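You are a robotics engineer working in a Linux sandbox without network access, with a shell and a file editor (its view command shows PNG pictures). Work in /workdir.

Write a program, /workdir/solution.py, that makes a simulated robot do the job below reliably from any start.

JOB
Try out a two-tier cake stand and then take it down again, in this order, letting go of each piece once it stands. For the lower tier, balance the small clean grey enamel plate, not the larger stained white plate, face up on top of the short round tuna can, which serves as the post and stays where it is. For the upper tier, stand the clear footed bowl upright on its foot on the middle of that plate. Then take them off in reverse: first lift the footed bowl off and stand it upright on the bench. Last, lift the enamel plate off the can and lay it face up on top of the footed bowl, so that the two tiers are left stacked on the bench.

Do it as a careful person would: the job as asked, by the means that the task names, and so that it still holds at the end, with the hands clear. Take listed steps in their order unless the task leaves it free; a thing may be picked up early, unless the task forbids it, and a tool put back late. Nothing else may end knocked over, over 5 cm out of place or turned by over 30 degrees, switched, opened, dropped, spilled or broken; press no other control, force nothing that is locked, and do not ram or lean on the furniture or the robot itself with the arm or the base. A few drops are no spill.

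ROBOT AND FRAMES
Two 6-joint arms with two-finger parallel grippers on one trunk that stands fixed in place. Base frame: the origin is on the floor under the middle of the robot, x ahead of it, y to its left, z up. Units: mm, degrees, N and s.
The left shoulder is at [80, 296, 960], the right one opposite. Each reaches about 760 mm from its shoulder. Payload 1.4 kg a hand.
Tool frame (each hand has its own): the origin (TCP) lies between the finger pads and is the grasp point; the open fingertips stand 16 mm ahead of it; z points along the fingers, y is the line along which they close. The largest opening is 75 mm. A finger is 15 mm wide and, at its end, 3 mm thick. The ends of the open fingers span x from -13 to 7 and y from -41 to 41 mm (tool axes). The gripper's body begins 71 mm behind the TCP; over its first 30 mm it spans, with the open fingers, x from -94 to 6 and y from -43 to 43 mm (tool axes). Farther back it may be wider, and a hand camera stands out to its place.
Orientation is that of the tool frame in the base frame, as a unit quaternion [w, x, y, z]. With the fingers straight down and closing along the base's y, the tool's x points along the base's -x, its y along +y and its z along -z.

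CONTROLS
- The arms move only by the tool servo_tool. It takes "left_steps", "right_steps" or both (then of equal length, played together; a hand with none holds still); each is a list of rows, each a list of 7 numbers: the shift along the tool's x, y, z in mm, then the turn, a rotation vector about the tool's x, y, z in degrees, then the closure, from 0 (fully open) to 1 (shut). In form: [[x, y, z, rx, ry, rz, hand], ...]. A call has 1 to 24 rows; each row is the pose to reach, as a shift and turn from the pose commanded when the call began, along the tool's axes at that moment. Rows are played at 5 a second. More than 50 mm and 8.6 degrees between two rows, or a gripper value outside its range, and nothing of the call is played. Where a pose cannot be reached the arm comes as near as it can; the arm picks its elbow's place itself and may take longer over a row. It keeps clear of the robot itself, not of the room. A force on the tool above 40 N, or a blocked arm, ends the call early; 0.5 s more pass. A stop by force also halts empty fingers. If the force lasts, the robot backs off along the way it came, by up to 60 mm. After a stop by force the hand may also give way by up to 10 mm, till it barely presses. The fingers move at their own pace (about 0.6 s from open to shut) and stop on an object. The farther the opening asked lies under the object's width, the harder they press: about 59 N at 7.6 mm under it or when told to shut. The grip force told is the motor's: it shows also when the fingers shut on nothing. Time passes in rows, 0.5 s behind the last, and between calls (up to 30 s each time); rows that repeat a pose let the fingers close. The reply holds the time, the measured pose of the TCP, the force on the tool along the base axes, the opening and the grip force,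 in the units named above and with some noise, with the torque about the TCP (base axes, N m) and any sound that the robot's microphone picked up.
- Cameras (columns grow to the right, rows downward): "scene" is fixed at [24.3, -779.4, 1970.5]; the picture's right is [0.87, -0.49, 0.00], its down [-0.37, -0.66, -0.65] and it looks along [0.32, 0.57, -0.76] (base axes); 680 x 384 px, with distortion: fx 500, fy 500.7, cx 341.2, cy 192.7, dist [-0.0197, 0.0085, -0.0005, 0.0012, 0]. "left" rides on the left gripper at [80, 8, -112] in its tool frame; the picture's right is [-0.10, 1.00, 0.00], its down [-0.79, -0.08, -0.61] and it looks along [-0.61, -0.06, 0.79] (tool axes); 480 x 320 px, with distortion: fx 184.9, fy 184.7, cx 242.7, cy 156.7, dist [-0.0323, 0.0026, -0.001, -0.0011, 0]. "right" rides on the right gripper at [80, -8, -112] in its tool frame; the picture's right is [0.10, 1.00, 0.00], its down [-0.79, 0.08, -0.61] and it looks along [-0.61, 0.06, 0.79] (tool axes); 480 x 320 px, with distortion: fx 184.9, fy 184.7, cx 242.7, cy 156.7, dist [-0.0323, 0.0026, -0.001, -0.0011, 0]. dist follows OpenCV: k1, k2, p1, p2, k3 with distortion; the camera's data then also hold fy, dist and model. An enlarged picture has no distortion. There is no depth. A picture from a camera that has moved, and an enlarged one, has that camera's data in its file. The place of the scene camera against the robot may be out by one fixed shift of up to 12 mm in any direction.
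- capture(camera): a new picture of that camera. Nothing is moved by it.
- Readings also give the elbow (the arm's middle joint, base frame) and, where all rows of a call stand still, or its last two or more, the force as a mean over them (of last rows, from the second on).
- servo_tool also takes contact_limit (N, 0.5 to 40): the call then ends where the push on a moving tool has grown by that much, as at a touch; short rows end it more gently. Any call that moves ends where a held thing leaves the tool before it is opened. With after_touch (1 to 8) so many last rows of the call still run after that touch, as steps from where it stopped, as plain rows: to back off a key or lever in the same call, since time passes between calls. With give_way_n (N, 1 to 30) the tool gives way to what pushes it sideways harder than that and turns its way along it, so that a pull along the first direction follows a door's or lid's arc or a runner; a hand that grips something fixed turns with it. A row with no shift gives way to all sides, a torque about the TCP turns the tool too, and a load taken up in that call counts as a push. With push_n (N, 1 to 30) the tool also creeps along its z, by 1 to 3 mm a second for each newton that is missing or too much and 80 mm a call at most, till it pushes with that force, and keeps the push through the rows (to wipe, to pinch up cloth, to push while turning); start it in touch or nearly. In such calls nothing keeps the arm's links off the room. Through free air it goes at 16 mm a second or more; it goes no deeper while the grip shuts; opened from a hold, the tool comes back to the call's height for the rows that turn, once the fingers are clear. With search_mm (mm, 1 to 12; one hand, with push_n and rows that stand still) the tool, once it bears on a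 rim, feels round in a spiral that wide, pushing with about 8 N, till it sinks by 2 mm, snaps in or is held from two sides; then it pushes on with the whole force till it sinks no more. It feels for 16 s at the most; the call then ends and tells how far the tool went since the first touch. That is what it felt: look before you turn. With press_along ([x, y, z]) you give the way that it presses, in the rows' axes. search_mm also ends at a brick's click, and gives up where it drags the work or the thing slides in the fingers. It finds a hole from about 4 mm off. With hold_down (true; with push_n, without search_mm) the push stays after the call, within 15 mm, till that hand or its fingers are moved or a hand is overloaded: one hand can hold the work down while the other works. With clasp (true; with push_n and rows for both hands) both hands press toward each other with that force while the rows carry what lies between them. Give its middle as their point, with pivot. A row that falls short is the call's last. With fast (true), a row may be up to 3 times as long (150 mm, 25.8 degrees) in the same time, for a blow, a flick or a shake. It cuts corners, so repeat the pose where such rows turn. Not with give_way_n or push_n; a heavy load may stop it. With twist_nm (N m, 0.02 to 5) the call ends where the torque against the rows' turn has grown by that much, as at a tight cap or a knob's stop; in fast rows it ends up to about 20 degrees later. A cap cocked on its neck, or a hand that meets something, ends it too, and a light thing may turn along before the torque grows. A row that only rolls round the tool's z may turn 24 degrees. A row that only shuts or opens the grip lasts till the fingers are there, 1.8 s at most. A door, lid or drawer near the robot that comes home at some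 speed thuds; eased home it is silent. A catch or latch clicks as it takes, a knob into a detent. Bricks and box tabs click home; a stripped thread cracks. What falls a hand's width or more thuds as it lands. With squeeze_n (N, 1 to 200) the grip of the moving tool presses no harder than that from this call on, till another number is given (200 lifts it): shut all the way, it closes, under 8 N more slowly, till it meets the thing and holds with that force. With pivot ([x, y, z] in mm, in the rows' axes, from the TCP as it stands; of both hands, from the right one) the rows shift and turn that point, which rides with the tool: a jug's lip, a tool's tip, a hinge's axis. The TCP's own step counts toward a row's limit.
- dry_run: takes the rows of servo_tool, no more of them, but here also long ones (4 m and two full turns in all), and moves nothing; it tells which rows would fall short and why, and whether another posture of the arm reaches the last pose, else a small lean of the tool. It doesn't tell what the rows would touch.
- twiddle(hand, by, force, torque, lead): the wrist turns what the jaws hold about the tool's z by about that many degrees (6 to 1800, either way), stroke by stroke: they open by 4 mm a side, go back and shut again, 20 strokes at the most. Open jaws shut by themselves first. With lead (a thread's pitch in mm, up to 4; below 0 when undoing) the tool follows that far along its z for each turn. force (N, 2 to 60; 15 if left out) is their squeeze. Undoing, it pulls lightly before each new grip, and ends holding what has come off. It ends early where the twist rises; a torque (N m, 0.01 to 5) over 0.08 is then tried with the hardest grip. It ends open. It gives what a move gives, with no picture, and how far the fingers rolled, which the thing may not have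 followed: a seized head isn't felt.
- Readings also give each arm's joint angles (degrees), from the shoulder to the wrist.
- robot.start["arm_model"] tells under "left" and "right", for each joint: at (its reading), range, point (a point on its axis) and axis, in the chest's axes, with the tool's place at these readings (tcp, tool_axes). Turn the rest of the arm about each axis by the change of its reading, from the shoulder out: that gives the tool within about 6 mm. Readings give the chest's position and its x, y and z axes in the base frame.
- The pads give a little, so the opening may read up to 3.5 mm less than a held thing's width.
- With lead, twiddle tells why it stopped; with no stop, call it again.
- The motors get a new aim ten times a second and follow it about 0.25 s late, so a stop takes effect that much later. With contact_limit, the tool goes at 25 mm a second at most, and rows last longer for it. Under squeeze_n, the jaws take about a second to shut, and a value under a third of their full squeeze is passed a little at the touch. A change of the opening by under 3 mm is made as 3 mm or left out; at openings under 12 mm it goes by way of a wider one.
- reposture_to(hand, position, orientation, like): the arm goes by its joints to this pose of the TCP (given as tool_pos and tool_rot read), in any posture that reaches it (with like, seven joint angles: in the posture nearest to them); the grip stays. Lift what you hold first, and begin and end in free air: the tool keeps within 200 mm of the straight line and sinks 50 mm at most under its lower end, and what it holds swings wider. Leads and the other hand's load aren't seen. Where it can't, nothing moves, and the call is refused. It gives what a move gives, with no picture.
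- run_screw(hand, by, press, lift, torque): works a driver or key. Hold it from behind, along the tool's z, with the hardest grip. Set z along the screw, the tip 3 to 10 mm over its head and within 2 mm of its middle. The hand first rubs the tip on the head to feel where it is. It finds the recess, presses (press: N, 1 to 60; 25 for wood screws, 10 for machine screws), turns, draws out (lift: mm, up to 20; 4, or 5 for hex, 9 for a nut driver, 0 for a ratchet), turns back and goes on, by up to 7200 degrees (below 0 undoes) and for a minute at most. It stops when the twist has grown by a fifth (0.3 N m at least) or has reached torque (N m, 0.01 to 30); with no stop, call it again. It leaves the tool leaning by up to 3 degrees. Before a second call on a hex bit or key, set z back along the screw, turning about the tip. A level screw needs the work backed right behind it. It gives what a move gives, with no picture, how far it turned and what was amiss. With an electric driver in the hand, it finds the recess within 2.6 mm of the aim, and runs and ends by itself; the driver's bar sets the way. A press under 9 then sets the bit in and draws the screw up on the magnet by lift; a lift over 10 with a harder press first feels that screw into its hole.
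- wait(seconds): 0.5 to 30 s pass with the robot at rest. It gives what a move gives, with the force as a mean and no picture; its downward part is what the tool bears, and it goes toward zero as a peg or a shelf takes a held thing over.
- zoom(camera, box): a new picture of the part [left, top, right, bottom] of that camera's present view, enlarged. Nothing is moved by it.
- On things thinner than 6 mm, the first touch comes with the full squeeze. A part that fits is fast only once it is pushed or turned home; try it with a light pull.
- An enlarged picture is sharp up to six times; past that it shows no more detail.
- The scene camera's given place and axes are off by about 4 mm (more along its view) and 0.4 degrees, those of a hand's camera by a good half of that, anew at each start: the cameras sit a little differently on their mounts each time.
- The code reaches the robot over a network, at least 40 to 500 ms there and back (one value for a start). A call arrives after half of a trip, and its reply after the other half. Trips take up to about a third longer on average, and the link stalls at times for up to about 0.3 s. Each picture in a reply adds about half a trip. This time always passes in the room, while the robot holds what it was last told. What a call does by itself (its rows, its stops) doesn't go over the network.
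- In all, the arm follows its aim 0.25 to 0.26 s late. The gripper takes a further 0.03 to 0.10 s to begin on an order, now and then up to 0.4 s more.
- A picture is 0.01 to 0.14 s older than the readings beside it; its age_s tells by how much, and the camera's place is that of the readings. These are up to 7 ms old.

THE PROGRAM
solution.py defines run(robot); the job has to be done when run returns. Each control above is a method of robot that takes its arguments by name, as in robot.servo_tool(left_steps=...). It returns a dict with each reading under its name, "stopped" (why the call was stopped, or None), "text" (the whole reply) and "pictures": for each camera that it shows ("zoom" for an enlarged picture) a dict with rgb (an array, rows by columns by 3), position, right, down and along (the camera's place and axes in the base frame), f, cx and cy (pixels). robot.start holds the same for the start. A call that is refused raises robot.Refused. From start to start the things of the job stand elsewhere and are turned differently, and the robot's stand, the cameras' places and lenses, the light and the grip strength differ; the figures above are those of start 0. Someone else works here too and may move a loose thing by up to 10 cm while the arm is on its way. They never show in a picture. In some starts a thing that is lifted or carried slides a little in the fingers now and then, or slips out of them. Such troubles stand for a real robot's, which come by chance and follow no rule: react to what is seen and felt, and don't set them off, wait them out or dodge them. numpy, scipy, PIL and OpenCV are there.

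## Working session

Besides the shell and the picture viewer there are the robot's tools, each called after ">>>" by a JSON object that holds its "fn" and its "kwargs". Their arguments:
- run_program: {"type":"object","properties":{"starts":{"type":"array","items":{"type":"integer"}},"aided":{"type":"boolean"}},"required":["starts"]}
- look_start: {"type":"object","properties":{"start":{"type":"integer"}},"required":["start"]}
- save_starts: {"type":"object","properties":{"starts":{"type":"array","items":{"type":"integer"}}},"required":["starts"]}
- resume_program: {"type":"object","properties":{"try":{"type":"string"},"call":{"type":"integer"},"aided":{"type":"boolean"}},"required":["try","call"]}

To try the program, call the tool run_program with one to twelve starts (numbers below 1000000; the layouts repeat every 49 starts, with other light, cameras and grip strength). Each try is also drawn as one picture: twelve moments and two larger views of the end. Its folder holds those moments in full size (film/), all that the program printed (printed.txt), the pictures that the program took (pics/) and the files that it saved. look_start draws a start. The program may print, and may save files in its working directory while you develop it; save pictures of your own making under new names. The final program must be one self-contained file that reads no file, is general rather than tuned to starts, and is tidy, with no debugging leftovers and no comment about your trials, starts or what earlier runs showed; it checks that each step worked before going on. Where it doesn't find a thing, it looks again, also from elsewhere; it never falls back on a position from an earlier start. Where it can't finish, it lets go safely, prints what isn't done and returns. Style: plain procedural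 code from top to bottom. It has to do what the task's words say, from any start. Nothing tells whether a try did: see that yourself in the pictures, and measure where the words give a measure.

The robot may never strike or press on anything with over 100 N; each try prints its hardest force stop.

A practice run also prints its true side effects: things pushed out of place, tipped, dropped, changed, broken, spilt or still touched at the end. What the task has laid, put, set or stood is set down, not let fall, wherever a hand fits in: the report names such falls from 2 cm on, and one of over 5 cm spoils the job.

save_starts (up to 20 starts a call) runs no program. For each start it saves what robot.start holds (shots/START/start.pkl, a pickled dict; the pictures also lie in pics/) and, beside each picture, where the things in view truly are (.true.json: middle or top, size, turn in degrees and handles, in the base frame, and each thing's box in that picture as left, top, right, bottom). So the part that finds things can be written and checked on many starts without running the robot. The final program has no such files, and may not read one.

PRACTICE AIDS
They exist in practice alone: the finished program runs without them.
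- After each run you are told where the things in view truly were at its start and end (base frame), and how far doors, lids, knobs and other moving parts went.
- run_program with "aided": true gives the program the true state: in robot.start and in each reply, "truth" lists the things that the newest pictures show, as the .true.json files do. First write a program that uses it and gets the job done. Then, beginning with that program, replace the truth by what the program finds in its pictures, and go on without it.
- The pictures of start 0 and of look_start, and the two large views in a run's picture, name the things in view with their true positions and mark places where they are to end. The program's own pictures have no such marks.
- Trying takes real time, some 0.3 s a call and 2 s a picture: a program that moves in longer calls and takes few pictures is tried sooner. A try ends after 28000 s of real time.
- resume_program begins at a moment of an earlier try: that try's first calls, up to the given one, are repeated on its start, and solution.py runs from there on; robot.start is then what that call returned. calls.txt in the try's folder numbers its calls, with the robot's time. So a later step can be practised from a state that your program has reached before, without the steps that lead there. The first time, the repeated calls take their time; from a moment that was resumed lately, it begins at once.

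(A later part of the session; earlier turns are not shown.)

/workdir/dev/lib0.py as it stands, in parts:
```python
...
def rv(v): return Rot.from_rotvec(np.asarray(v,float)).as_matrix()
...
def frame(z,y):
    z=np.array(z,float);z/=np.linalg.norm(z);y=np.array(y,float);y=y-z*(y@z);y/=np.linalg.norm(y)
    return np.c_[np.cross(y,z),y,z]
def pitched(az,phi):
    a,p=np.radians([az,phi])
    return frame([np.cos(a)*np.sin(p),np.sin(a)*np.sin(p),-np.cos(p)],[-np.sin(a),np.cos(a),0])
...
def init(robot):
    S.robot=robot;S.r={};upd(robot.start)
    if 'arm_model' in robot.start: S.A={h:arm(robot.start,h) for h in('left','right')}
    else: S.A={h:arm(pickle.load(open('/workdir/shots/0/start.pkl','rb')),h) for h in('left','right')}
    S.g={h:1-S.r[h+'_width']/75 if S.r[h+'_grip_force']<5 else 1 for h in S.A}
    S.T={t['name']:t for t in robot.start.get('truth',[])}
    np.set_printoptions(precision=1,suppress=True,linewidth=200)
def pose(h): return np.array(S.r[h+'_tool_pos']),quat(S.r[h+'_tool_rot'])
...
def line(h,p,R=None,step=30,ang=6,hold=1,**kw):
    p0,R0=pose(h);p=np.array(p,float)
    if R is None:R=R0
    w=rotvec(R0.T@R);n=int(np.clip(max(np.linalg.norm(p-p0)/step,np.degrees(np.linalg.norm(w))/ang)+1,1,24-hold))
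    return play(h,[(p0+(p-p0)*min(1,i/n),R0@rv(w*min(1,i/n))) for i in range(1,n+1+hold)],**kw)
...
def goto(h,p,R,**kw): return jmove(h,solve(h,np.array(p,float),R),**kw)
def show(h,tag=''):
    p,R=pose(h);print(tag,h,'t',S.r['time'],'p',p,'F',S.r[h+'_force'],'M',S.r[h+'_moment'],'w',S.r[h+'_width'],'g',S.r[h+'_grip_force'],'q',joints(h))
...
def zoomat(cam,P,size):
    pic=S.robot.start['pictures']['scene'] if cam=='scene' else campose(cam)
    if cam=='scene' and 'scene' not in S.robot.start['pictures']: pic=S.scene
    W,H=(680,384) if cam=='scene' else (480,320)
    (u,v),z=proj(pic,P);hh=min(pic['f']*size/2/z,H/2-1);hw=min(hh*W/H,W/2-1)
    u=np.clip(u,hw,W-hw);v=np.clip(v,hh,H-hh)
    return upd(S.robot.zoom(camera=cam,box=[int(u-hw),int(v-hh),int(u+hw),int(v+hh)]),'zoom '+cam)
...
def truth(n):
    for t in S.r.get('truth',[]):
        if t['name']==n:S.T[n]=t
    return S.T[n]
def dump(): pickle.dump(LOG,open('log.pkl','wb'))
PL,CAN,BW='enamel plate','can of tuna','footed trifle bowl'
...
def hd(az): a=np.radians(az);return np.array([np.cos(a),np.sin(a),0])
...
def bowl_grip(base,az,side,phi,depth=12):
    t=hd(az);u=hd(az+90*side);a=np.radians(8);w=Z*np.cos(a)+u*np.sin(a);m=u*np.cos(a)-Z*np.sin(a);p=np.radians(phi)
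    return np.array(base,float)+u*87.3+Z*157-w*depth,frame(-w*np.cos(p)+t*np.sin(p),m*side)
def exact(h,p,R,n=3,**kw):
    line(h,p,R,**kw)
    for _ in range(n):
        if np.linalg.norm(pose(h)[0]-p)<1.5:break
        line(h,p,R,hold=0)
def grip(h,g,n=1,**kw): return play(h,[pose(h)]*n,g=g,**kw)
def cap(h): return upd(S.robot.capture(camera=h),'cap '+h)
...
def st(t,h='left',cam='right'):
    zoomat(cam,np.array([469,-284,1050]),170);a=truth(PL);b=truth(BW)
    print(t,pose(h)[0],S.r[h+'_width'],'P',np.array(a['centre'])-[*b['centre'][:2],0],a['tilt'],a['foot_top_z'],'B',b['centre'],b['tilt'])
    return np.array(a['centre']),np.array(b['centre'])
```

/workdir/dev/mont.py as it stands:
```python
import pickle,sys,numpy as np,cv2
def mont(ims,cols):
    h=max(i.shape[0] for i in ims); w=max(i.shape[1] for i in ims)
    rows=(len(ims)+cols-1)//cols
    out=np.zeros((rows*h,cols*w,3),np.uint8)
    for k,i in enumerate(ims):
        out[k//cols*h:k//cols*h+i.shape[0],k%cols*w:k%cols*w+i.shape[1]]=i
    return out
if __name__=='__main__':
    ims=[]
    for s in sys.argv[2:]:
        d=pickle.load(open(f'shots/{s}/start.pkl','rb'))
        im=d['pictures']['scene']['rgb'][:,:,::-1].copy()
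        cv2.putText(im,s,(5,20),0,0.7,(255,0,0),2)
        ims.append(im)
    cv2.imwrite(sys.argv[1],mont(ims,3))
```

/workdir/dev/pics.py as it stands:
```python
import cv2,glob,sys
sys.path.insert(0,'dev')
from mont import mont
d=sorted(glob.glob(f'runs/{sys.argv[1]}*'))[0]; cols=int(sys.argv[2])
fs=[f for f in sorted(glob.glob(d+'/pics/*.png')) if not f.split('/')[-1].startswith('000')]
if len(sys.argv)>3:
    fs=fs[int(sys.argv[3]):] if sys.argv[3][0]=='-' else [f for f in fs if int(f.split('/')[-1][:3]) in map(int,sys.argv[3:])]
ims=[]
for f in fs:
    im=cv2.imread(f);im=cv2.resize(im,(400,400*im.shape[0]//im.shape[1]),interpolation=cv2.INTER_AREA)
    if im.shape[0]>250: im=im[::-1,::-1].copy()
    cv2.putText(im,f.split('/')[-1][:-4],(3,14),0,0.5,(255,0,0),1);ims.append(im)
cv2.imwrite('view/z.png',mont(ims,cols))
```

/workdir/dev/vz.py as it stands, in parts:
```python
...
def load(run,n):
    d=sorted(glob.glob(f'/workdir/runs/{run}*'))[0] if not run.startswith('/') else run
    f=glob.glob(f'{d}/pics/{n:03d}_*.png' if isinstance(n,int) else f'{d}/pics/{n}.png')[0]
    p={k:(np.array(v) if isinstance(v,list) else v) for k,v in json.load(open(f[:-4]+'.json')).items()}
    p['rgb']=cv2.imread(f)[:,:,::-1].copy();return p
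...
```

>>> {"fn": "resume_program", "kwargs": {"try": "010_start0", "call": 110, "aided": true}}

```text
start 0: the program ran to its end; ended at 130 s after 35 calls; force stops 0; side effects: enamel plate is still touched; picture: runs/016_start0/film.png
truly, at the start (base frame, mm): enamel plate middle [454.0, 226.0, 913.0], turned -85.0 degrees; can of tuna middle [429.0, -18.0, 919.0], turned -30.0 degrees; footed trifle bowl middle [465.0, -284.0, 978.0], turned -39.0 degrees; tiled bench top [760.0, 20.0, 900.0], turned -90.0 degrees; cutlery drawer middle [586.0, -305.0, 746.0], slid to 0.1 (shut 0.0, open 380.0); towel drawer middle [586.0, 345.0, 746.0], slid to 0.0 (shut 0.0, open 380.0); mug middle [700.0, 320.0, 947.0], turned -120.0 degrees; mug middle [710.0, -280.0, 947.0], turned 110.0 degrees; cereal bowl middle [720.0, 100.0, 934.0], turned -90.0 degrees
truly, at the end (base frame, mm): enamel plate middle [484.0, -304.0, 1029.0], turned -142.0 degrees; can of tuna middle [429.0, -18.0, 919.0], turned -30.0 degrees; footed trifle bowl middle [485.0, -308.0, 978.0], turned -36.0 degrees; tiled bench top [760.0, 20.0, 900.0], turned -90.0 degrees; mug middle [710.0, -280.0, 947.0], turned 110.0 degrees; cutlery drawer middle [586.0, -305.0, 746.0], slid to 0.1 (shut 0.0, open 380.0); teaspoon middle [720.0, -100.0, 907.0], turned -5.0 degrees; breakfast plate middle [750.0, -510.0, 912.0], turned -90.0 degrees; sink stopper middle [860.0, -230.0, 917.0], turned -90.0 degrees
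truly, parts that move: cutlery drawer slides from 0 (shut) to 380 (open) mm: 0.1 at the start, 0.1 to 0.1 on the way, 0.1 at the end; towel drawer slides from 0 (shut) to 380 (open) mm: 0 at the start, 0 to 0 on the way, 0 at the end
.0, 0.4, 1.8] M [0.06, 0.03, 0.02] w 0.0 g 45.5 q [ 59.3  32.2  93.9 -36.   92.3 -90. ]
dn [ 426.6 -217.4 1080.9] 0.0 P [  -1.    9. 1031.] 21 [978.0, 1085.0] B [469.0, -283.0, 978.0] 0
 left t 117.2 p [ 426.6 -217.4 1080.9] F [0.0, -0.6, 2.1] M [0.04, 0.03, -0.01] w 0.0 g 45.3 q [ 59.3  32.7  94.7 -37.3  92.3 -90. ]
dn [ 426.7 -218.  1078.2] 0.0 P [  -1.    8. 1031.] 19 [982.0, 1080.0] B [469.0, -283.0, 978.0] 0
 left t 118.5 p [ 426.7 -218.  1078.2] F [-0.3, -0.8, 3.1] M [0.09, 0.05, -0.04] w 0.0 g 45.7 q [ 59.3  33.2  95.1 -38.8  92.3 -90. ]
dn [ 427.2 -217.5 1077.9] 0.0 P [  -1.    8. 1031.] 19 [982.0, 1080.0] B [469.0, -283.0, 978.0] 0
 left t 119.7 p [ 427.2 -217.5 1077.9] F [1.2, -1.6, 2.8] M [0.06, 0.02, -0.02] w 0.0 g 45.0 q [ 59.2  33.6  95.5 -40.6  92.1 -90. ]
dn [ 426.1 -217.9 1077.2] 0.0 P [  -1.    7. 1031.] 18 [982.0, 1079.0] B [469.0, -282.0, 978.0] 0
 left t 120.8 p [ 426.1 -217.9 1077.2] F [0.5, 0.2, 2.8] M [-0.06, -0.02, 0.0] w 0.0 g 45.4 q [ 59.3  33.6  95.6 -40.6  92.2 -90.3]
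dn [ 425.9 -217.1 1069.9] 0.0 P [  -2.    5. 1030.] 13 [993.0, 1066.0] B [469.0, -282.0, 979.0] 0
 left t 122.0 p [ 425.9 -217.1 1069.9] F [0.1, -0.1, 1.2] M [-0.07, -0.07, 0.04] w 0.0 g 45.6 q [ 59.3  33.6  96.1 -39.9  92.2 -90.1]
dn [ 425.9 -217.2 1069.5] 0.0 P [  -2.    5. 1030.] 13 [993.0, 1066.0] B [469.0, -282.0, 978.0] 0
 left t 123.2 p [ 425.9 -217.2 1069.5] F [0.4, 0.1, 3.0] M [0.06, 0.03, 0.01] w 0.0 g 45.4 q [ 59.3  33.7  96.1 -40.   92.2 -90.1]
in [ 428.5 -221.3 1068.9] 0.0 P [  -1.    5. 1029.] 12 [993.0, 1065.0] B [471.0, -286.0, 978.0] 0
 left t 124.4 p [ 428.5 -221.3 1068.9] F [-2.9, 4.5, 3.5] M [-0.02, -0.04, -0.07] w 0.0 g 45.9 q [ 59.3  35.   94.8 -40.5  92.3 -90. ]
in [ 432.3 -226.6 1068.8] 0.0 P [  -1.    5. 1029.] 12 [993.0, 1065.0] B [474.0, -292.0, 978.0] 0
 left t 125.5 p [ 432.3 -226.6 1068.8] F [-3.2, 5.4, 2.5] M [-0.01, -0.02, -0.02] w 0.0 g 45.0 q [ 59.3  36.4  92.8 -40.4  92.3 -90. ]
in [ 435.7 -232.4 1068.8] 0.0 P [  -1.    5. 1029.] 12 [993.0, 1066.0] B [478.0, -297.0, 978.0] 0
 left t 126.7 p [ 435.7 -232.4 1068.8] F [-2.6, 5.4, 3.2] M [-0.03, 0.0, -0.05] w 0.0 g 45.3 q [ 59.2  37.6  90.3 -38.7  92.3 -90.2]
in [ 440.7 -237.4 1068.6] 0.0 P [  -1.    5. 1029.] 12 [993.0, 1066.0] B [481.0, -303.0, 978.0] 0
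 left t 127.9 p [ 440.7 -237.4 1068.6] F [-6.5, 9.4, 4.5] M [-0.06, -0.05, 0.06] w 0.0 g 45.0 q [ 59.   39.1  88.1 -38.   92.1 -90.3]
up [ 445.4 -245.  1070.7] 0.0 P [  -1.    4. 1029.] 12 [994.0, 1065.0] B [485.0, -308.0, 978.0] 0
```

```bash
cd /workdir; ls runs/016_start0/pics | tail -16; tail -5 runs/016_start0/calls.txt; python dev/pics.py 016 3 -6
```

```text
156_zoom.json
156_zoom.png
158_zoom.json
158_zoom.png
160_zoom.json
160_zoom.png
162_zoom.json
162_zoom.png
165_zoom.json
165_zoom.png
167_zoom.json
167_zoom.png
169_zoom.json
169_zoom.png
171_zoom.json
171_zoom.png
141 126.8 s zoom
142 127.9 s servo_tool
143 128.0 s zoom
144 129.3 s servo_tool
145 129.4 s zoom
```

View /workdir/view/z.png

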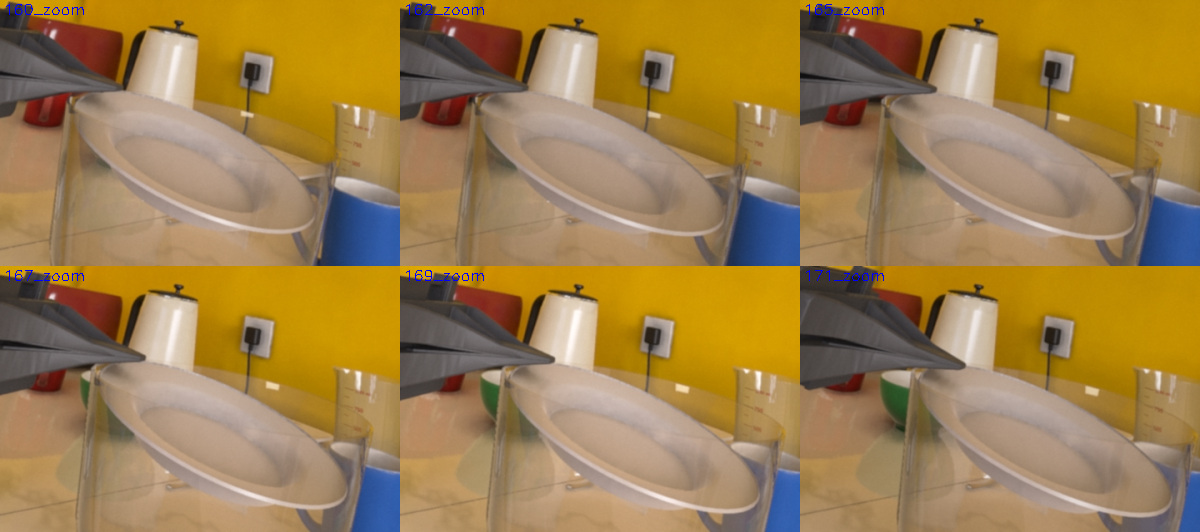

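```bash
cd /workdir; cat runs/015_start0/printed.txt | tail -14; python dev/pics.py 015 3 -6
```

```text
over [ 424.4 -234.7 1085.4] 0.0 P [  -3.    5. 1033.] 24 [983.0, 1083.0] B [469.0, -284.0, 978.0] 0
dn [ 423.  -235.8 1079.6] 0.0 P [  -3.    5. 1032.] 20 [987.0, 1077.0] B [469.0, -284.0, 978.0] 0
dn [ 424.1 -234.4 1077.6] 0.0 P [  -3.    5. 1032.] 19 [988.0, 1075.0] B [469.0, -284.0, 978.0] 0
dn [ 422.7 -233.5 1071.8] 0.0 P [  -3.    5. 1030.] 15 [993.0, 1067.0] B [469.0, -284.0, 978.0] 0
dn [ 424.6 -234.1 1067.5] 0.0 P [  -3.    4. 1030.] 12 [997.0, 1062.0] B [469.0, -284.0, 978.0] 0
dn [ 427.1 -234.2 1066. ] 0.0 P [  -3.    4. 1029.] 12 [997.0, 1062.0] B [469.0, -284.0, 978.0] 0
dn [ 427.4 -235.3 1064.4] 0.0 P [  -3.    5. 1030.] 12 [998.0, 1061.0] B [469.0, -284.0, 979.0] 0
dn [ 424.6 -235.5 1062. ] 0.0 P [  -3.    5. 1030.] 11 [999.0, 1061.0] B [468.0, -283.0, 979.0] 1
dn [ 426.  -237.  1061.3] 0.0 P [  -2.    5. 1030.] 12 [999.0, 1061.0] B [468.0, -283.0, 979.0] 1
dn [ 425.2 -235.2 1061. ] 0.0 P [  -3.    5. 1030.] 11 [999.0, 1060.0] B [468.0, -283.0, 979.0] 1
dn [ 425.4 -234.6 1060.6] 0.0 P [  -3.    5. 1030.] 11 [999.0, 1060.0] B [468.0, -283.0, 979.0] 1
up [ 415.9 -234.6 1086. ] 0.0 P [  -3.    4. 1029.] 12 [997.0, 1061.0] B [467.0, -279.0, 978.0] 0
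```

View /workdir/view/z.png

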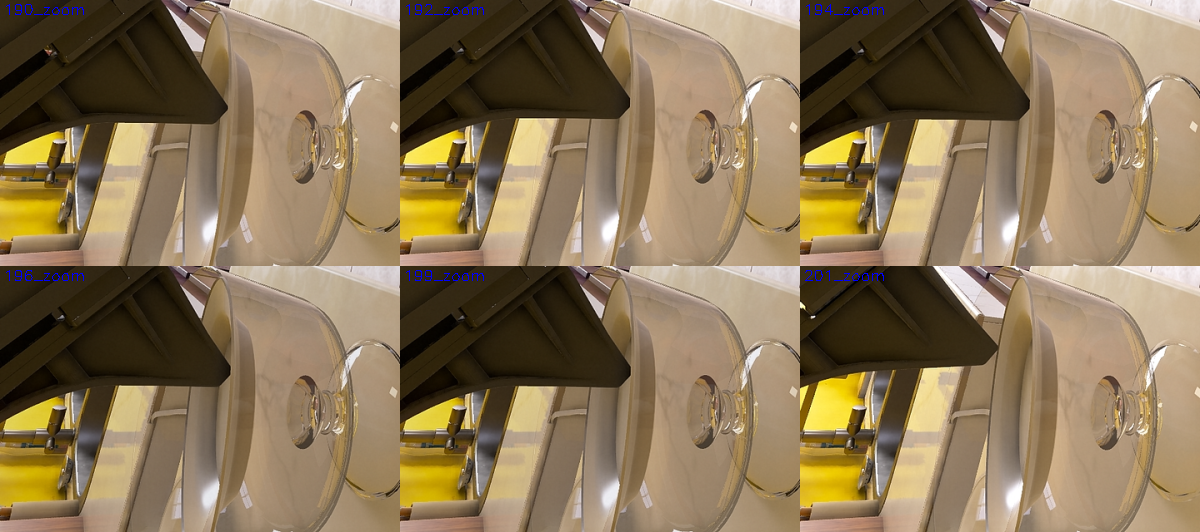

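```bash
cd /workdir; tail -8 runs/009_start0/printed.txt; python - <<'E'
import json,glob
S={}
for f in glob.glob('shots/*/pics/*.true.json'):
    for t in json.load(open(f))['things']:
        if 'centre' in t and 'size' in t:S.setdefault(t['name'],set()).add(tuple(t['size']))
print(S)
E
cat > dev/e1.py <<'E'
def run(robot):
    init(robot)
    h='left';az=-55;d=hd(az);side=hd(az+90)
    P,B=st('start');B[2]=900
    p,R=pose(h)
    line(h,p+Z*25);P,_=st('up')
    p,R=pose(h)
    Q=rv(side*np.radians(9))
    goal=np.r_[B[:2],1057+12-13]-d*28
    exact(h,goal+Q@(p-P),Q@R);P,_=st('over')
    p,R=pose(h)
    exact(h,p+np.r_[(goal-P)[:2],0],R);P,_=st('over')
    p,R=pose(h)
    for k in range(5):
        line(h,p-Z*4*(k+1),R,hold=1);P1,_=st('dn');show(h)
        if pose(h)[0][2]>p[2]-4*(k+1)+3:break
    grip(h,0.88,2);st('open')
    grip(h,0.7,2);st('open')
    p,R=pose(h)
    line(h,p-R[:,2]*40,step=10);st('out')
    robot.wait(seconds=5);P,B=st('wait')
    R=frame(d*np.cos(0.1)-Z*np.sin(0.1),side*np.sign(R[:,1]@Z)*-1)
    dump()
E
cat dev/lib0.py dev/e1.py > solution.py
```

```text
   truth enamel plate [469.0, -284.0, 1062.0] tilt 3 [1043.0, 1081.0] yaw -140.0
   truth footed trifle bowl [469.0, -284.0, 978.0] tilt 0 [900.0, 1057.0] yaw -35.0
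 left t 93.1 p [ 424.2 -224.2 1073.3] F [1.0, -2.2, 0.8] M [0.14, 0.14, 0.05] w 4.0 g 59.3 q [ 60.5  32.6  79.2  -3.9  95.4 -88.1]
   truth enamel plate [469.0, -283.0, 1059.0] tilt 3 [1040.0, 1078.0] yaw -140.0
   truth footed trifle bowl [469.0, -284.0, 978.0] tilt 0 [900.0, 1057.0] yaw -35.0
 left t 94.5 p [ 424.1 -224.1 1071.1] F [0.8, -1.2, 1.2] M [0.16, 0.13, 0.04] w 4.0 g 59.1 q [ 60.5  32.6  79.9  -4.8  95.4 -88.1]
   truth enamel plate [469.0, -283.0, 1058.0] tilt 3 [1039.0, 1077.0] yaw -140.0
   truth footed trifle bowl [469.0, -284.0, 978.0] tilt 0 [900.0, 1057.0] yaw -35.0
{'enamel plate': {(166.0, 166.0, 26.0)}, 'can of tuna': {(85.0, 85.0, 38.0)}, 'footed trifle bowl': {(179.0, 175.0, 157.0)}, 'mug': {(116.0, 78.0, 95.0)}, 'cereal bowl': {(150.0, 148.0, 68.0)}, 'teaspoon': {(140.0, 29.0, 14.0)}}
```

>>> {"fn": "resume_program", "kwargs": {"try": "009_start0", "call": 96, "aided": true}}

```text
start 0: the program ran to its end; ended at 113 s after 20 calls; force stops 0; side effects: none; picture: runs/017_start0/film.png
truly, at the start (base frame, mm): enamel plate middle [454.0, 226.0, 913.0], turned -85.0 degrees; can of tuna middle [429.0, -18.0, 919.0], turned -30.0 degrees; footed trifle bowl middle [465.0, -284.0, 978.0], turned -39.0 degrees; tiled bench top [760.0, 20.0, 900.0], turned -90.0 degrees; cutlery drawer middle [586.0, -305.0, 746.0], slid to 0.1 (shut 0.0, open 380.0); towel drawer middle [586.0, 345.0, 746.0], slid to 0.0 (shut 0.0, open 380.0); mug middle [700.0, 320.0, 947.0], turned -120.0 degrees; mug middle [710.0, -280.0, 947.0], turned 110.0 degrees; cereal bowl middle [720.0, 100.0, 934.0], turned -90.0 degrees
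truly, at the end (base frame, mm): enamel plate middle [465.0, -278.0, 1030.0], turned -139.0 degrees; can of tuna middle [429.0, -18.0, 919.0], turned -30.0 degrees; footed trifle bowl middle [469.0, -284.0, 978.0], turned -35.0 degrees; tiled bench top [760.0, 20.0, 900.0], turned -90.0 degrees; mug middle [710.0, -280.0, 947.0], turned 110.0 degrees; teaspoon middle [720.0, -100.0, 907.0], turned -5.0 degrees; cutlery drawer middle [586.0, -305.0, 746.0], slid to 0.1 (shut 0.0, open 380.0)
truly, parts that move: cutlery drawer slides from 0 (shut) to 380 (open) mm: 0.1 at the start, 0.1 to 0.1 on the way, 0.1 at the end; towel drawer slides from 0 (shut) to 380 (open) mm: 0 at the start, 0 to 0 on the way, 0 at the end
start [ 424.3 -224.  1070.9] 3.9 P [   6.   -2. 1055.] 3 [1037.0, 1074.0] B [469.0, -284.0, 978.0] 0
up [ 423.9 -223.9 1076.6] 3.9 P [   6.   -1. 1058.] 2 [1041.0, 1074.0] B [469.0, -284.0, 978.0] 0
over [ 403.8 -202.8 1088.6] 3.9 P [ -15.   24. 1058.] 9 [1029.0, 1088.0] B [469.0, -284.0, 978.0] 0
over [ 402.6 -203.6 1089. ] 3.9 P [ -16.   24. 1059.] 9 [1029.0, 1088.0] B [469.0, -284.0, 978.0] 0
dn [ 402.7 -203.8 1089.4] 3.9 P [ -16.   23. 1059.] 9 [1030.0, 1088.0] B [469.0, -284.0, 978.0] 0
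 left t 102.1 p [ 402.7 -203.8 1089.4] F [2.0, -2.7, -0.3] M [0.1, 0.09, -0.02] w 3.9 g 58.5 q [ 61.4  28.9  72.3  16.7  95.6 -86.8]
open [ 404.2 -206.4 1094.7] 9.9 P [  -4.    6. 1030.] 20 [988.0, 1072.0] B [469.0, -284.0, 978.0] 0
open [ 404.2 -206.4 1094.8] 22.9 P [  -4.    6. 1030.] 20 [988.0, 1072.0] B [469.0, -284.0, 978.0] 0
out [ 385.4 -177.5 1118.7] 22.9 P [  -4.    6. 1030.] 20 [988.0, 1072.0] B [469.0, -284.0, 978.0] 0
wait [ 385.4 -177.5 1118.7] 22.9 P [  -4.    6. 1030.] 20 [988.0, 1072.0] B [469.0, -284.0, 978.0] 0
```

```bash
cd /workdir; cat > dev/e1.py <<'E'
def run(robot):
    init(robot)
    h='left';az=-55;d=hd(az);side=hd(az+90)
    P,B=st('start');B[2]=900
    p,R=pose(h)
    line(h,p+Z*25);P,_=st('up')
    p,R=pose(h)
    Q=rv(side*np.radians(5))
    goal=np.r_[B[:2],1060]-d*25
    exact(h,goal+Q@(p-P),Q@R);P,_=st('over')
    p,R=pose(h)
    exact(h,p+np.r_[(goal-P)[:2],0],R);P,_=st('over')
    p,R=pose(h)
    for k in range(7):
        line(h,np.r_[p[:2],pose(h)[0][2]-4],R,hold=1);P1,_=st('dn');show(h)
        if P1[2]<1048:break
    grip(h,0.9,2,squeeze_n=200);st('open')
    grip(h,0.8,2);st('open')
    p,R=pose(h)
    line(h,p-R[:,2]*40,step=10);st('out')
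    robot.wait(seconds=5);P,B=st('wait')
    dump()
E
cat dev/lib0.py dev/e1.py > solution.py
```

```text
(no output)
```

>>> {"fn": "resume_program", "kwargs": {"try": "009_start0", "call": 96, "aided": true}}

```text
start 0: the program ran to its end; ended at 119 s after 32 calls; force stops 0; side effects: none; picture: runs/018_start0/film.png
truly, at the start (base frame, mm): enamel plate middle [454.0, 226.0, 913.0], turned -85.0 degrees; can of tuna middle [429.0, -18.0, 919.0], turned -30.0 degrees; footed trifle bowl middle [465.0, -284.0, 978.0], turned -39.0 degrees; tiled bench top [760.0, 20.0, 900.0], turned -90.0 degrees; cutlery drawer middle [586.0, -305.0, 746.0], slid to 0.1 (shut 0.0, open 380.0); towel drawer middle [586.0, 345.0, 746.0], slid to 0.0 (shut 0.0, open 380.0); mug middle [700.0, 320.0, 947.0], turned -120.0 degrees; mug middle [710.0, -280.0, 947.0], turned 110.0 degrees; cereal bowl middle [720.0, 100.0, 934.0], turned -90.0 degrees
truly, at the end (base frame, mm): enamel plate middle [464.0, -275.0, 1034.0], turned -142.0 degrees; can of tuna middle [429.0, -18.0, 919.0], turned -30.0 degrees; footed trifle bowl middle [469.0, -284.0, 978.0], turned -35.0 degrees; tiled bench top [760.0, 20.0, 900.0], turned -90.0 degrees; mug middle [710.0, -280.0, 947.0], turned 110.0 degrees; teaspoon middle [720.0, -100.0, 907.0], turned -5.0 degrees; cutlery drawer middle [586.0, -305.0, 746.0], slid to 0.1 (shut 0.0, open 380.0)
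truly, parts that move: cutlery drawer slides from 0 (shut) to 380 (open) mm: 0.1 at the start, 0.1 to 0.1 on the way, 0.1 at the end; towel drawer slides from 0 (shut) to 380 (open) mm: 0 at the start, 0 to 0 on the way, 0 at the end
start [ 424.3 -224.  1070.9] 3.9 P [   6.   -2. 1055.] 3 [1037.0, 1074.0] B [469.0, -284.0, 978.0] 0
up [ 423.8 -224.  1076.5] 3.9 P [   6.   -1. 1058.] 2 [1041.0, 1074.0] B [469.0, -284.0, 978.0] 0
over [ 403.7 -203.5 1086.9] 3.9 P [ -14.   22. 1063.] 5 [1040.0, 1086.0] B [469.0, -284.0, 978.0] 0
over [ 403. -204. 1087.] 3.9 P [ -14.   22. 1063.] 5 [1040.0, 1086.0] B [469.0, -284.0, 978.0] 0
dn [ 403.1 -203.3 1084.9] 3.9 P [ -14.   23. 1061.] 5 [1037.0, 1084.0] B [469.0, -284.0, 978.0] 0
 left t 101.9 p [ 403.1 -203.3 1084.9] F [-2.6, 5.8, -1.7] M [-0.02, 0.01, -0.02] w 3.9 g 58.8 q [ 61.5  27.4  78.7   8.4  96.  -86.9]
dn [ 403.4 -204.4 1083.8] 3.9 P [ -14.   21. 1060.] 5 [1038.0, 1083.0] B [469.0, -284.0, 978.0] 0
 left t 103.1 p [ 403.4 -204.4 1083.8] F [-0.1, 1.0, 0.5] M [0.06, 0.1, 0.01] w 3.9 g 58.8 q [ 61.5  27.4  79.5   7.   96.  -87. ]
dn [ 402.8 -203.9 1078.9] 3.9 P [ -14.   22. 1055.] 5 [1032.0, 1078.0] B [469.0, -284.0, 978.0] 0
 left t 104.2 p [ 402.8 -203.9 1078.9] F [0.1, -0.6, 1.3] M [0.17, 0.14, 0.0] w 3.9 g 58.9 q [ 61.5  27.4  80.2   6.5  96.  -87. ]
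dn [ 402.9 -204.8 1077.8] 3.9 P [ -14.   21. 1054.] 5 [1032.0, 1077.0] B [469.0, -284.0, 978.0] 0
 left t 105.4 p [ 402.9 -204.8 1077.8] F [1.4, -1.0, 1.3] M [0.16, 0.1, 0.01] w 3.9 g 58.7 q [ 61.5  27.4  80.9   5.5  95.9 -87.3]
dn [ 403.7 -204.6 1076.7] 3.9 P [ -14.   21. 1054.] 5 [1032.0, 1076.0] B [469.0, -284.0, 978.0] 0
 left t 106.6 p [ 403.7 -204.6 1076.7] F [-0.7, 1.0, 0.3] M [0.05, 0.05, 0.02] w 3.9 g 59.0 q [ 61.5  27.5  81.4   4.6  96.  -87.4]
dn [ 403.5 -204.9 1075.7] 3.9 P [ -14.   19. 1053.] 5 [1031.0, 1075.0] B [469.0, -283.0, 979.0] 0
 left t 107.8 p [ 403.5 -204.9 1075.7] F [0.0, -1.1, 0.2] M [0.07, 0.07, 0.0] w 3.9 g 58.6 q [ 61.5  27.5  81.4   4.6  96.  -87.4]
dn [ 403.1 -205.3 1074.8] 3.9 P [ -14.   19. 1053.] 4 [1031.0, 1074.0] B [469.0, -283.0, 979.0] 0
 left t 109.0 p [ 403.1 -205.3 1074.8] F [1.3, -0.7, 3.8] M [0.16, 0.12, -0.04] w 3.9 g 59.1 q [ 61.6  27.5  81.8   4.1  96.  -87.3]
open [ 403.4 -205.1 1074.7] 7.9 P [ -12.   18. 1048.] 7 [1024.0, 1072.0] B [469.0, -283.0, 979.0] 0
open [ 404. -205. 1075.] 15.0 P [ -12.   19. 1047.] 10 [1018.0, 1077.0] B [469.0, -284.0, 978.0] 0
out [ 385.8 -179.8 1083.6] 14.9 P [  -5.    9. 1034.] 32 [976.0, 1093.0] B [469.0, -284.0, 978.0] 0
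wait [ 385.8 -179.8 1083.6] 14.9 P [  -5.    9. 1034.] 32 [976.0, 1093.0] B [469.0, -284.0, 978.0] 0
```

```bash
cd /workdir; tail -2 runs/017_start0/calls.txt; cat > dev/e1.py <<'E'
def st2(t,cam='right'):
    cap(cam);a=truth(PL);b=truth(BW)
    o=np.array(a['centre'])-[*b['centre'][:2],0]
    print(t,pose('left')[0],'F',S.r['left_force'],'P',o,'off %.1f'%np.hypot(*o[:2]),'tilt',a['tilt'],'yaw',a['yaw'],'B',b['centre'],b['tilt'],b['yaw'])
def run(robot):
    init(robot)
    B=np.array([469,-284,900.]);az=-56;d=hd(az)
    h='right'
    p,R=bowl_grip(B,az+90,-1,45,depth=-2)
    goto(h,p+Z*50,R,g=0.72);exact(h,p+Z*25,R);exact(h,p,R);grip(h,1,2,squeeze_n=25);show(h);st2('held')
    h='left'
    R=pitched(az,35);tip=R@[-3,0,16]
    c=B-d*84+Z*157
    line(h,pose(h)[0]+Z*20,g=1)
    goto(h,c+Z*50-tip,R);exact(h,c+Z*25-tip,R);st2('over')
    p=c-tip
    for k in range(5):
        line(h,np.r_[p[:2],pose(h)[0][2]-6],R);st2('dn')
    for k in range(4):
        line(h,pose(h)[0]+d*6-Z*4,R);st2('in')
    zoomat('right',c,120)
    dump()
E
cat dev/lib0.py dev/e1.py > solution.py
```

```text
115 112.6 s wait
116 112.7 s zoom
```

>>> {"fn": "resume_program", "kwargs": {"try": "017_start0", "call": 116, "aided": true}}

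```text
start 0: the program ran to its end; ended at 141 s after 37 calls; force stops 0; side effects: trifle bowl is still touched; picture: runs/019_start0/film.png
truly, at the start (base frame, mm): enamel plate middle [454.0, 226.0, 913.0], turned -85.0 degrees; can of tuna middle [429.0, -18.0, 919.0], turned -30.0 degrees; footed trifle bowl middle [465.0, -284.0, 978.0], turned -39.0 degrees; tiled bench top [760.0, 20.0, 900.0], turned -90.0 degrees; cutlery drawer middle [586.0, -305.0, 746.0], slid to 0.1 (shut 0.0, open 380.0); towel drawer middle [586.0, 345.0, 746.0], slid to 0.0 (shut 0.0, open 380.0); mug middle [700.0, 320.0, 947.0], turned -120.0 degrees; mug middle [710.0, -280.0, 947.0], turned 110.0 degrees; cereal bowl middle [720.0, 100.0, 934.0], turned -90.0 degrees
truly, at the end (base frame, mm): enamel plate middle [476.0, -270.0, 1031.0], turned -147.0 degrees; can of tuna middle [429.0, -18.0, 919.0], turned -30.0 degrees; footed trifle bowl middle [480.0, -276.0, 979.0], turned -43.0 degrees; tiled bench top [760.0, 20.0, 900.0], turned -90.0 degrees; mug middle [710.0, -280.0, 947.0], turned 110.0 degrees; breakfast plate middle [750.0, -510.0, 912.0], turned -90.0 degrees; cutlery drawer middle [586.0, -305.0, 746.0], slid to 0.1 (shut 0.0, open 380.0); teaspoon middle [720.0, -100.0, 907.0], turned -5.0 degrees; sink stopper middle [860.0, -230.0, 917.0], turned -90.0 degrees; cereal bowl middle [720.0, 100.0, 934.0], turned -90.0 degrees; dish brush middle [930.0, -410.0, 920.0], turned -86.0 degrees
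truly, parts that move: cutlery drawer slides from 0 (shut) to 380 (open) mm: 0.1 at the start, 0.1 to 0.1 on the way, 0.1 at the end; towel drawer slides from 0 (shut) to 380 (open) mm: 0 at the start, 0 to 0 on the way, 0 at the end
 right t 123.7 p [ 517.3 -355.2 1063.7] F [3.9, -1.7, 2.2] M [0.06, 0.14, 0.02] w 2.4 g 25.9 q [-17.   27.1  57.9  66.8  52.  -38. ]
held [ 384.6 -177.2 1118.2] F [2.2, -3.6, 2.0] P [  -4.    6. 1031.] off 7.2 tilt 20 yaw -147.0 B [480.0, -276.0, 979.0] 1 -43.0
IK fail 95.0884411639873 [ 415.5 -204.7 1118.4]
over [ 370.2 -144.6 1070.6] F [-0.4, -0.1, 0.5] P [  -4.    6. 1031.] off 7.2 tilt 20 yaw -147.0 B [480.0, -276.0, 979.0] 1 -43.0
dn [ 370.5 -145.  1064.5] F [-0.4, -0.6, 0.2] P [  -4.    6. 1031.] off 7.2 tilt 20 yaw -147.0 B [480.0, -276.0, 979.0] 1 -43.0
dn [ 370.7 -144.9 1064.2] F [-1.3, 4.5, -1.4] P [  -4.    6. 1031.] off 7.2 tilt 20 yaw -147.0 B [480.0, -276.0, 979.0] 1 -43.0
dn [ 370.8 -145.  1064.4] F [-0.8, 0.9, 0.6] P [  -4.    6. 1031.] off 7.2 tilt 20 yaw -147.0 B [480.0, -276.0, 979.0] 1 -43.0
dn [ 370.8 -145.  1064.4] F [-0.3, 0.5, 0.5] P [  -4.    6. 1031.] off 7.2 tilt 20 yaw -147.0 B [480.0, -276.0, 979.0] 1 -43.0
dn [ 371.5 -145.9 1059.6] F [0.6, -1.6, 0.7] P [  -4.    6. 1031.] off 7.2 tilt 20 yaw -147.0 B [480.0, -276.0, 979.0] 1 -43.0
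in [ 371.8 -146.5 1059. ] F [2.7, -4.5, 1.5] P [  -4.    6. 1031.] off 7.2 tilt 20 yaw -147.0 B [480.0, -276.0, 979.0] 1 -43.0
in [ 371.8 -146.5 1058.7] F [0.5, -1.6, -0.1] P [  -4.    6. 1031.] off 7.2 tilt 20 yaw -147.0 B [480.0, -276.0, 979.0] 1 -43.0
in [ 371.8 -146.5 1058.7] F [-0.2, -1.0, 0.4] P [  -4.    6. 1031.] off 7.2 tilt 20 yaw -147.0 B [480.0, -276.0, 979.0] 1 -43.0
in [ 371.8 -146.4 1058.7] F [0.2, -1.1, 1.4] P [  -4.    6. 1031.] off 7.2 tilt 20 yaw -147.0 B [480.0, -276.0, 979.0] 1 -43.0
```

```bash
cd /workdir; tail -1 runs/019_start0/calls.txt; cat > dev/e1.py <<'E'
def st2(t,cam='right'):
    cap(cam);a=truth(PL);b=truth(BW)
    o=np.array(a['centre'])-[*b['centre'][:2],0]
    print(t,pose('left')[0],'F',S.r['left_force'],'P',o,'off %.1f'%np.hypot(*o[:2]),'tilt',a['tilt'],'yaw',a['yaw'],'B',b['centre'],b['tilt'],b['yaw'])
def run(robot):
    init(robot)
    B=np.array([480,-276,900.]);az=-56;d=hd(az)
    h='left'
    line(h,pose(h)[0]+Z*60-d*20)
    t=np.radians(14)
    R=frame(d*np.cos(t)+Z*np.sin(t),Z)
    p=B-d*86+Z*190
    goto(h,p-d*30+Z*15,R);exact(h,p,R);st2('over')
    for k in range(8):
        line(h,np.r_[p[:2],pose(h)[0][2]-6],R);st2('dn')
        if truth(PL)['tilt']<14:break
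    zoomat('left',B-d*80+Z*157,80)
    for k in range(4):
        line(h,pose(h)[0]+d*6-Z*4,R);st2('in')
    zoomat('left',B-d*80+Z*157,80)
    zoomat('right',B-d*80+Z*157,80)
    dump()
E
cat dev/lib0.py dev/e1.py > solution.py
```

```text
153 140.5 s zoom
```

>>> {"fn": "resume_program", "kwargs": {"try": "019_start0", "call": 153, "aided": true}}

```text
start 0: the program ran to its end; ended at 164 s after 34 calls; force stops 0; side effects: trifle bowl is still touched; enamel plate is still touched; picture: runs/020_start0/film.png
truly, at the start (base frame, mm): enamel plate middle [454.0, 226.0, 913.0], turned -85.0 degrees; can of tuna middle [429.0, -18.0, 919.0], turned -30.0 degrees; footed trifle bowl middle [465.0, -284.0, 978.0], turned -39.0 degrees; tiled bench top [760.0, 20.0, 900.0], turned -90.0 degrees; cutlery drawer middle [586.0, -305.0, 746.0], slid to 0.1 (shut 0.0, open 380.0); towel drawer middle [586.0, 345.0, 746.0], slid to 0.0 (shut 0.0, open 380.0); mug middle [700.0, 320.0, 947.0], turned -120.0 degrees; mug middle [710.0, -280.0, 947.0], turned 110.0 degrees; cereal bowl middle [720.0, 100.0, 934.0], turned -90.0 degrees
truly, at the end (base frame, mm): enamel plate middle [490.0, -292.0, 1030.0], turned -150.0 degrees; can of tuna middle [429.0, -18.0, 919.0], turned -30.0 degrees; footed trifle bowl middle [494.0, -299.0, 979.0], turned -46.0 degrees; tiled bench top [760.0, 20.0, 900.0], turned -90.0 degrees; mug middle [710.0, -280.0, 947.0], turned 110.0 degrees; breakfast plate middle [750.0, -510.0, 912.0], turned -90.0 degrees; cutlery drawer middle [586.0, -305.0, 746.0], slid to 0.1 (shut 0.0, open 380.0); teaspoon middle [720.0, -100.0, 907.0], turned -5.0 degrees; sink stopper middle [860.0, -230.0, 917.0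], turned -90.0 degrees; dish brush middle [930.0, -410.0, 920.0], turned -86.0 degrees; cereal bowl middle [720.0, 100.0, 934.0], turned -90.0 degrees
truly, parts that move: cutlery drawer slides from 0 (shut) to 380 (open) mm: 0.1 at the start, 0.1 to 0.1 on the way, 0.1 at the end; towel drawer slides from 0 (shut) to 380 (open) mm: 0 at the start, 0 to 0 on the way, 0 at the end
over [ 431.3 -206.8 1090.1] F [-1.7, 5.2, 1.4] P [  -5.    7. 1031.] off 8.6 tilt 19 yaw -148.0 B [487.0, -288.0, 979.0] 1 -44.0
dn [ 432.8 -205.  1087.9] F [0.7, -1.6, 2.3] P [  -5.    6. 1031.] off 7.8 tilt 19 yaw -148.0 B [487.0, -287.0, 980.0] 1 -44.0
dn [ 431.6 -205.  1081.2] F [0.3, 0.5, 2.4] P [  -5.    6. 1031.] off 7.8 tilt 19 yaw -148.0 B [487.0, -287.0, 980.0] 1 -44.0
dn [ 431.7 -205.2 1074.4] F [-0.8, 1.4, 2.3] P [  -5.    7. 1031.] off 8.6 tilt 19 yaw -148.0 B [487.0, -287.0, 980.0] 1 -44.0
dn [ 431.7 -204.1 1071.5] F [0.1, -1.2, 2.7] P [  -5.    7. 1031.] off 8.6 tilt 18 yaw -148.0 B [487.0, -287.0, 980.0] 1 -44.0
dn [ 431.6 -203.4 1070.1] F [0.2, -0.1, 3.3] P [  -5.    7. 1031.] off 8.6 tilt 18 yaw -148.0 B [487.0, -287.0, 980.0] 1 -44.0
dn [ 431.2 -203.5 1069.7] F [0.9, -1.2, 1.4] P [  -5.    7. 1031.] off 8.6 tilt 18 yaw -148.0 B [487.0, -287.0, 980.0] 1 -44.0
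dn [ 431.3 -203.3 1068.8] F [-1.5, 1.6, 1.9] P [  -5.    7. 1031.] off 8.6 tilt 18 yaw -148.0 B [487.0, -287.0, 980.0] 1 -44.0
dn [ 431.5 -203.2 1068.4] F [-1.8, 3.0, 1.4] P [  -5.    7. 1031.] off 8.6 tilt 18 yaw -148.0 B [487.0, -287.0, 980.0] 1 -44.0
in [ 433.4 -206.3 1069.9] F [-5.0, 7.7, 4.5] P [  -4.    7. 1030.] off 8.1 tilt 18 yaw -148.0 B [487.0, -288.0, 979.0] 1 -44.0
in [ 437.3 -208.2 1069.9] F [-5.7, 9.5, 4.1] P [  -4.    7. 1030.] off 8.1 tilt 18 yaw -149.0 B [489.0, -291.0, 979.0] 1 -45.0
in [ 439.6 -212.2 1069.6] F [-6.6, 9.3, 2.9] P [  -4.    6. 1030.] off 7.2 tilt 18 yaw -150.0 B [491.0, -294.0, 979.0] 1 -45.0
in [ 443.1 -215.8 1069.4] F [-6.6, 9.6, 3.4] P [  -4.    7. 1030.] off 8.1 tilt 17 yaw -150.0 B [494.0, -299.0, 979.0] 1 -46.0
```

```bash
cd /workdir; python dev/pics.py 020 3 -6
```

```text
(no output)
```

View /workdir/view/z.png

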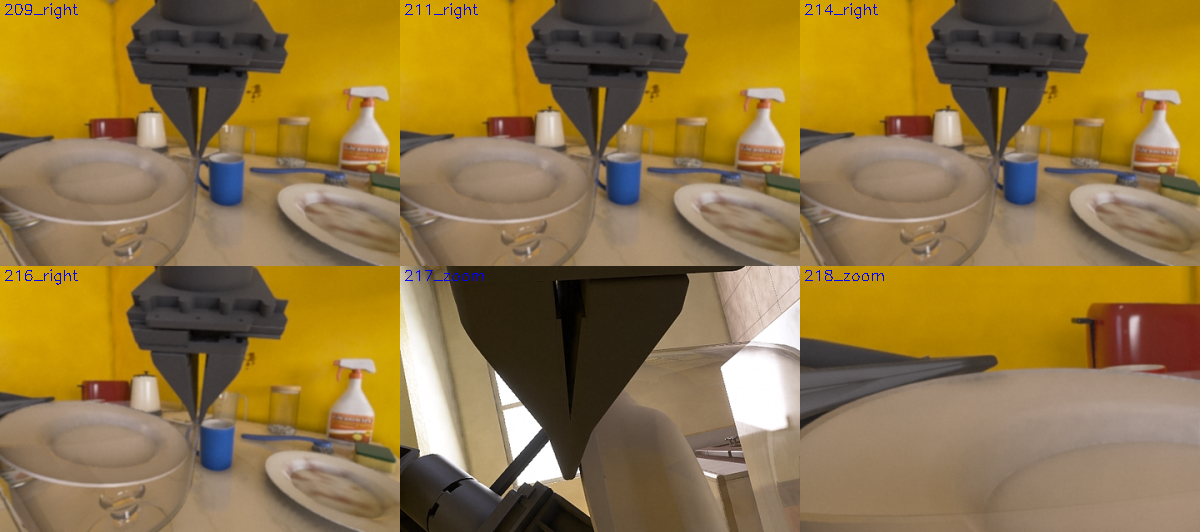

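```bash
cd /workdir
cat > dev/e1.py <<'E'
def st3(t):
    zoomat('right',np.array([469,-284,1050]),200);a=truth(PL);b=truth(BW)
    o=np.array(a['centre'])-[*b['centre'][:2],0]
    print(t,'z',pose('left')[0][2],'w',S.r['left_width'],'P',o,'tilt',a['tilt'],'relyaw',a['yaw']-b['yaw'],'B',b['centre'][:2],b['tilt'])
    return np.array(a['centre']),np.array(b['centre'])
def run(robot):
    init(robot)
    h='left';az=-55
    P,B=st3('start')
    for k,dyaw in enumerate([5,5,5,5,5]):
        p,R=pose(h)
        exact(h,p+Z*15,R,n=1);P,B=st3('up')
        p,R=pose(h);Q=rv(Z*np.radians(dyaw));az+=dyaw
        goal=np.r_[B[:2],1066]
        exact(h,goal+Q@(p-P),Q@R);P,B=st3('over')
        p,R=pose(h);p=p+np.r_[(B-P)[:2],1056-P[2]]
        exact(h,p,R,n=2);P,B=st3('down')
        grip(h,0.85,3);st3('   OPEN')
        grip(h,1,3)
    dump()
E
cat dev/lib0.py dev/e1.py > solution.py
```

```text
(no output)
```

>>> {"fn": "resume_program", "kwargs": {"try": "009_start0", "call": 96, "aided": true}}

```text
start 0: the program ran to its end; ended at 154 s after 72 calls; force stops 0; side effects: none; picture: runs/021_start0/film.png
truly, at the start (base frame, mm): enamel plate middle [454.0, 226.0, 913.0], turned -85.0 degrees; can of tuna middle [429.0, -18.0, 919.0], turned -30.0 degrees; footed trifle bowl middle [465.0, -284.0, 978.0], turned -39.0 degrees; tiled bench top [760.0, 20.0, 900.0], turned -90.0 degrees; cutlery drawer middle [586.0, -305.0, 746.0], slid to 0.1 (shut 0.0, open 380.0); towel drawer middle [586.0, 345.0, 746.0], slid to 0.0 (shut 0.0, open 380.0); mug middle [700.0, 320.0, 947.0], turned -120.0 degrees; mug middle [710.0, -280.0, 947.0], turned 110.0 degrees; cereal bowl middle [720.0, 100.0, 934.0], turned -90.0 degrees
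truly, at the end (base frame, mm): enamel plate middle [471.0, -283.0, 1029.0], turned -119.0 degrees; can of tuna middle [429.0, -18.0, 919.0], turned -30.0 degrees; footed trifle bowl middle [477.0, -287.0, 978.0], turned -42.0 degrees; tiled bench top [760.0, 20.0, 900.0], turned -90.0 degrees; mug middle [710.0, -280.0, 947.0], turned 110.0 degrees; cutlery drawer middle [586.0, -305.0, 746.0], slid to 0.1 (shut 0.0, open 380.0); teaspoon middle [720.0, -100.0, 907.0], turned -5.0 degrees
truly, parts that move: cutlery drawer slides from 0 (shut) to 380 (open) mm: 0.1 at the start, 0.1 to 0.1 on the way, 0.1 at the end; towel drawer slides from 0 (shut) to 380 (open) mm: 0 at the start, 0 to 0 on the way, 0 at the end
start z 1070.9 w 3.9 P [   6.   -2. 1055.] tilt 3 relyaw -104.0 B [469.0, -284.0] 0
up z 1081.1 w 3.9 P [   6.   -2. 1063.] tilt 2 relyaw -104.0 B [469.0, -284.0] 0
over z 1084.7 w 4.0 P [   3.    0. 1068.] tilt 2 relyaw -98.0 B [469.0, -284.0] 0
down z 1072.1 w 4.0 P [   1.    1. 1055.] tilt 2 relyaw -98.0 B [469.0, -284.0] 0
   OPEN z 1078.4 w 11.2 P [  -4.    5. 1031.] tilt 23 relyaw -102.0 B [470.0, -286.0] 0
up z 1086.6 w 4.1 P [   2.   -3. 1066.] tilt 2 relyaw -102.0 B [471.0, -287.0] 0
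over z 1086.4 w 4.1 P [   1.   -2. 1066.] tilt 2 relyaw -97.0 B [471.0, -287.0] 0
down z 1074.4 w 4.1 P [   1.    0. 1053.] tilt 2 relyaw -96.0 B [471.0, -287.0] 0
   OPEN z 1082.3 w 11.1 P [  -6.    5. 1031.] tilt 24 relyaw -99.0 B [471.0, -287.0] 0
up z 1086.3 w 3.6 P [   0.   -1. 1065.] tilt 3 relyaw -99.0 B [473.0, -288.0] 0
over z 1081.8 w 3.6 P [   0.   -1. 1058.] tilt 3 relyaw -94.0 B [473.0, -288.0] 0
down z 1077.9 w 3.6 P [   0.   -1. 1054.] tilt 3 relyaw -94.0 B [473.0, -288.0] 0
   OPEN z 1082.0 w 11.6 P [  -4.    2. 1036.] tilt 17 relyaw -94.0 B [472.0, -288.0] 0
up z 1094.8 w 3.6 P [  -8.   -4. 1070.] tilt 2 relyaw -85.0 B [479.0, -289.0] 0
over z 1085.6 w 3.6 P [   3.   -1. 1060.] tilt 2 relyaw -80.0 B [479.0, -289.0] 0
down z 1086.8 w 3.6 P [   0.    1. 1062.] tilt 2 relyaw -80.0 B [479.0, -289.0] 0
   OPEN z 1086.9 w 11.6 P [  -5.    5. 1031.] tilt 21 relyaw -81.0 B [479.0, -289.0] 0
up z 1109.1 w 3.5 P [   1.   -1. 1064.] tilt 14 relyaw -82.0 B [477.0, -287.0] 0
over z 1104.1 w 3.5 P [   0.   -1. 1057.] tilt 15 relyaw -77.0 B [478.0, -287.0] 0
down z 1103.5 w 3.5 P [  -1.    0. 1057.] tilt 15 relyaw -77.0 B [478.0, -287.0] 0
   OPEN z 1110.5 w 11.5 P [  -6.    4. 1029.] tilt 17 relyaw -77.0 B [477.0, -287.0] 0
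```

```bash
cd /workdir; python - <<'E'
import pickle
L=pickle.load(open('runs/021_start0/log.pkl','rb'))
for i,(tag,r,p) in enumerate(L):
    if tag.startswith('zoom') and 10<r['left_width']<13: print(96+i,tag,r['time'],r['left_width'])
E
grep -n "" runs/021_start0/calls.txt | sed -n 135,142p
cat >> dev/lib0.py <<'E'
def st3(t,cam='right'):
    zoomat(cam,np.array([469,-284,1050]),200);a=truth(PL);b=truth(BW)
    o=np.array(a['centre'])-[*b['centre'][:2],0]
    print(t,'z',pose('left')[0][2],'w',S.r['left_width'],'P',o,'tilt',a['tilt'],'relyaw',a['yaw']-b['yaw'],'B',b['centre'][:2],b['tilt'])
    return np.array(a['centre']),np.array(b['centre'])
def press(h,B,az,slope=50,r=71):
    d=hd(az);t=np.radians(slope)
    R=frame(d*np.cos(t)-Z*np.sin(t),Z)
    tip=R@[-3,-3,16];c=np.r_[B[:2],1057]-d*r
    goto(h,c+Z*40-tip,R,g=1);exact(h,c+Z*22-tip,R);st3('over')
    for k in range(7):
        line(h,np.r_[(c-tip)[:2],pose(h)[0][2]-6],R);st3('dn')
    exact(h,c+Z*40-tip,R);st3('up')
E
cat > dev/e1.py <<'E'
def run(robot):
    init(robot)
    h='left'
    P,B=st3('start')
    p,R=pose(h);az=np.degrees(np.arctan2(R[1,2],R[0,2]));print('az',az)
    line(h,p-R[:,2]*45,step=10);P,B=st3('out')
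    line(h,pose(h)[0]+Z*25)
    press(h,B,az,45)
    dump()
E
cat dev/lib0.py dev/e1.py > solution.py
```

```text
135:135 127.8 s zoom
136:136 129.3 s servo_tool
137:137 129.4 s zoom
138:138 130.9 s servo_tool
139:139 131.9 s servo_tool
140:140 132.7 s servo_tool
141:141 132.8 s zoom
142:142 133.9 s servo_toolTraceback (most recent call last):
  File "<stdin>", line 4, in <module>
KeyError: 'left_width'
```

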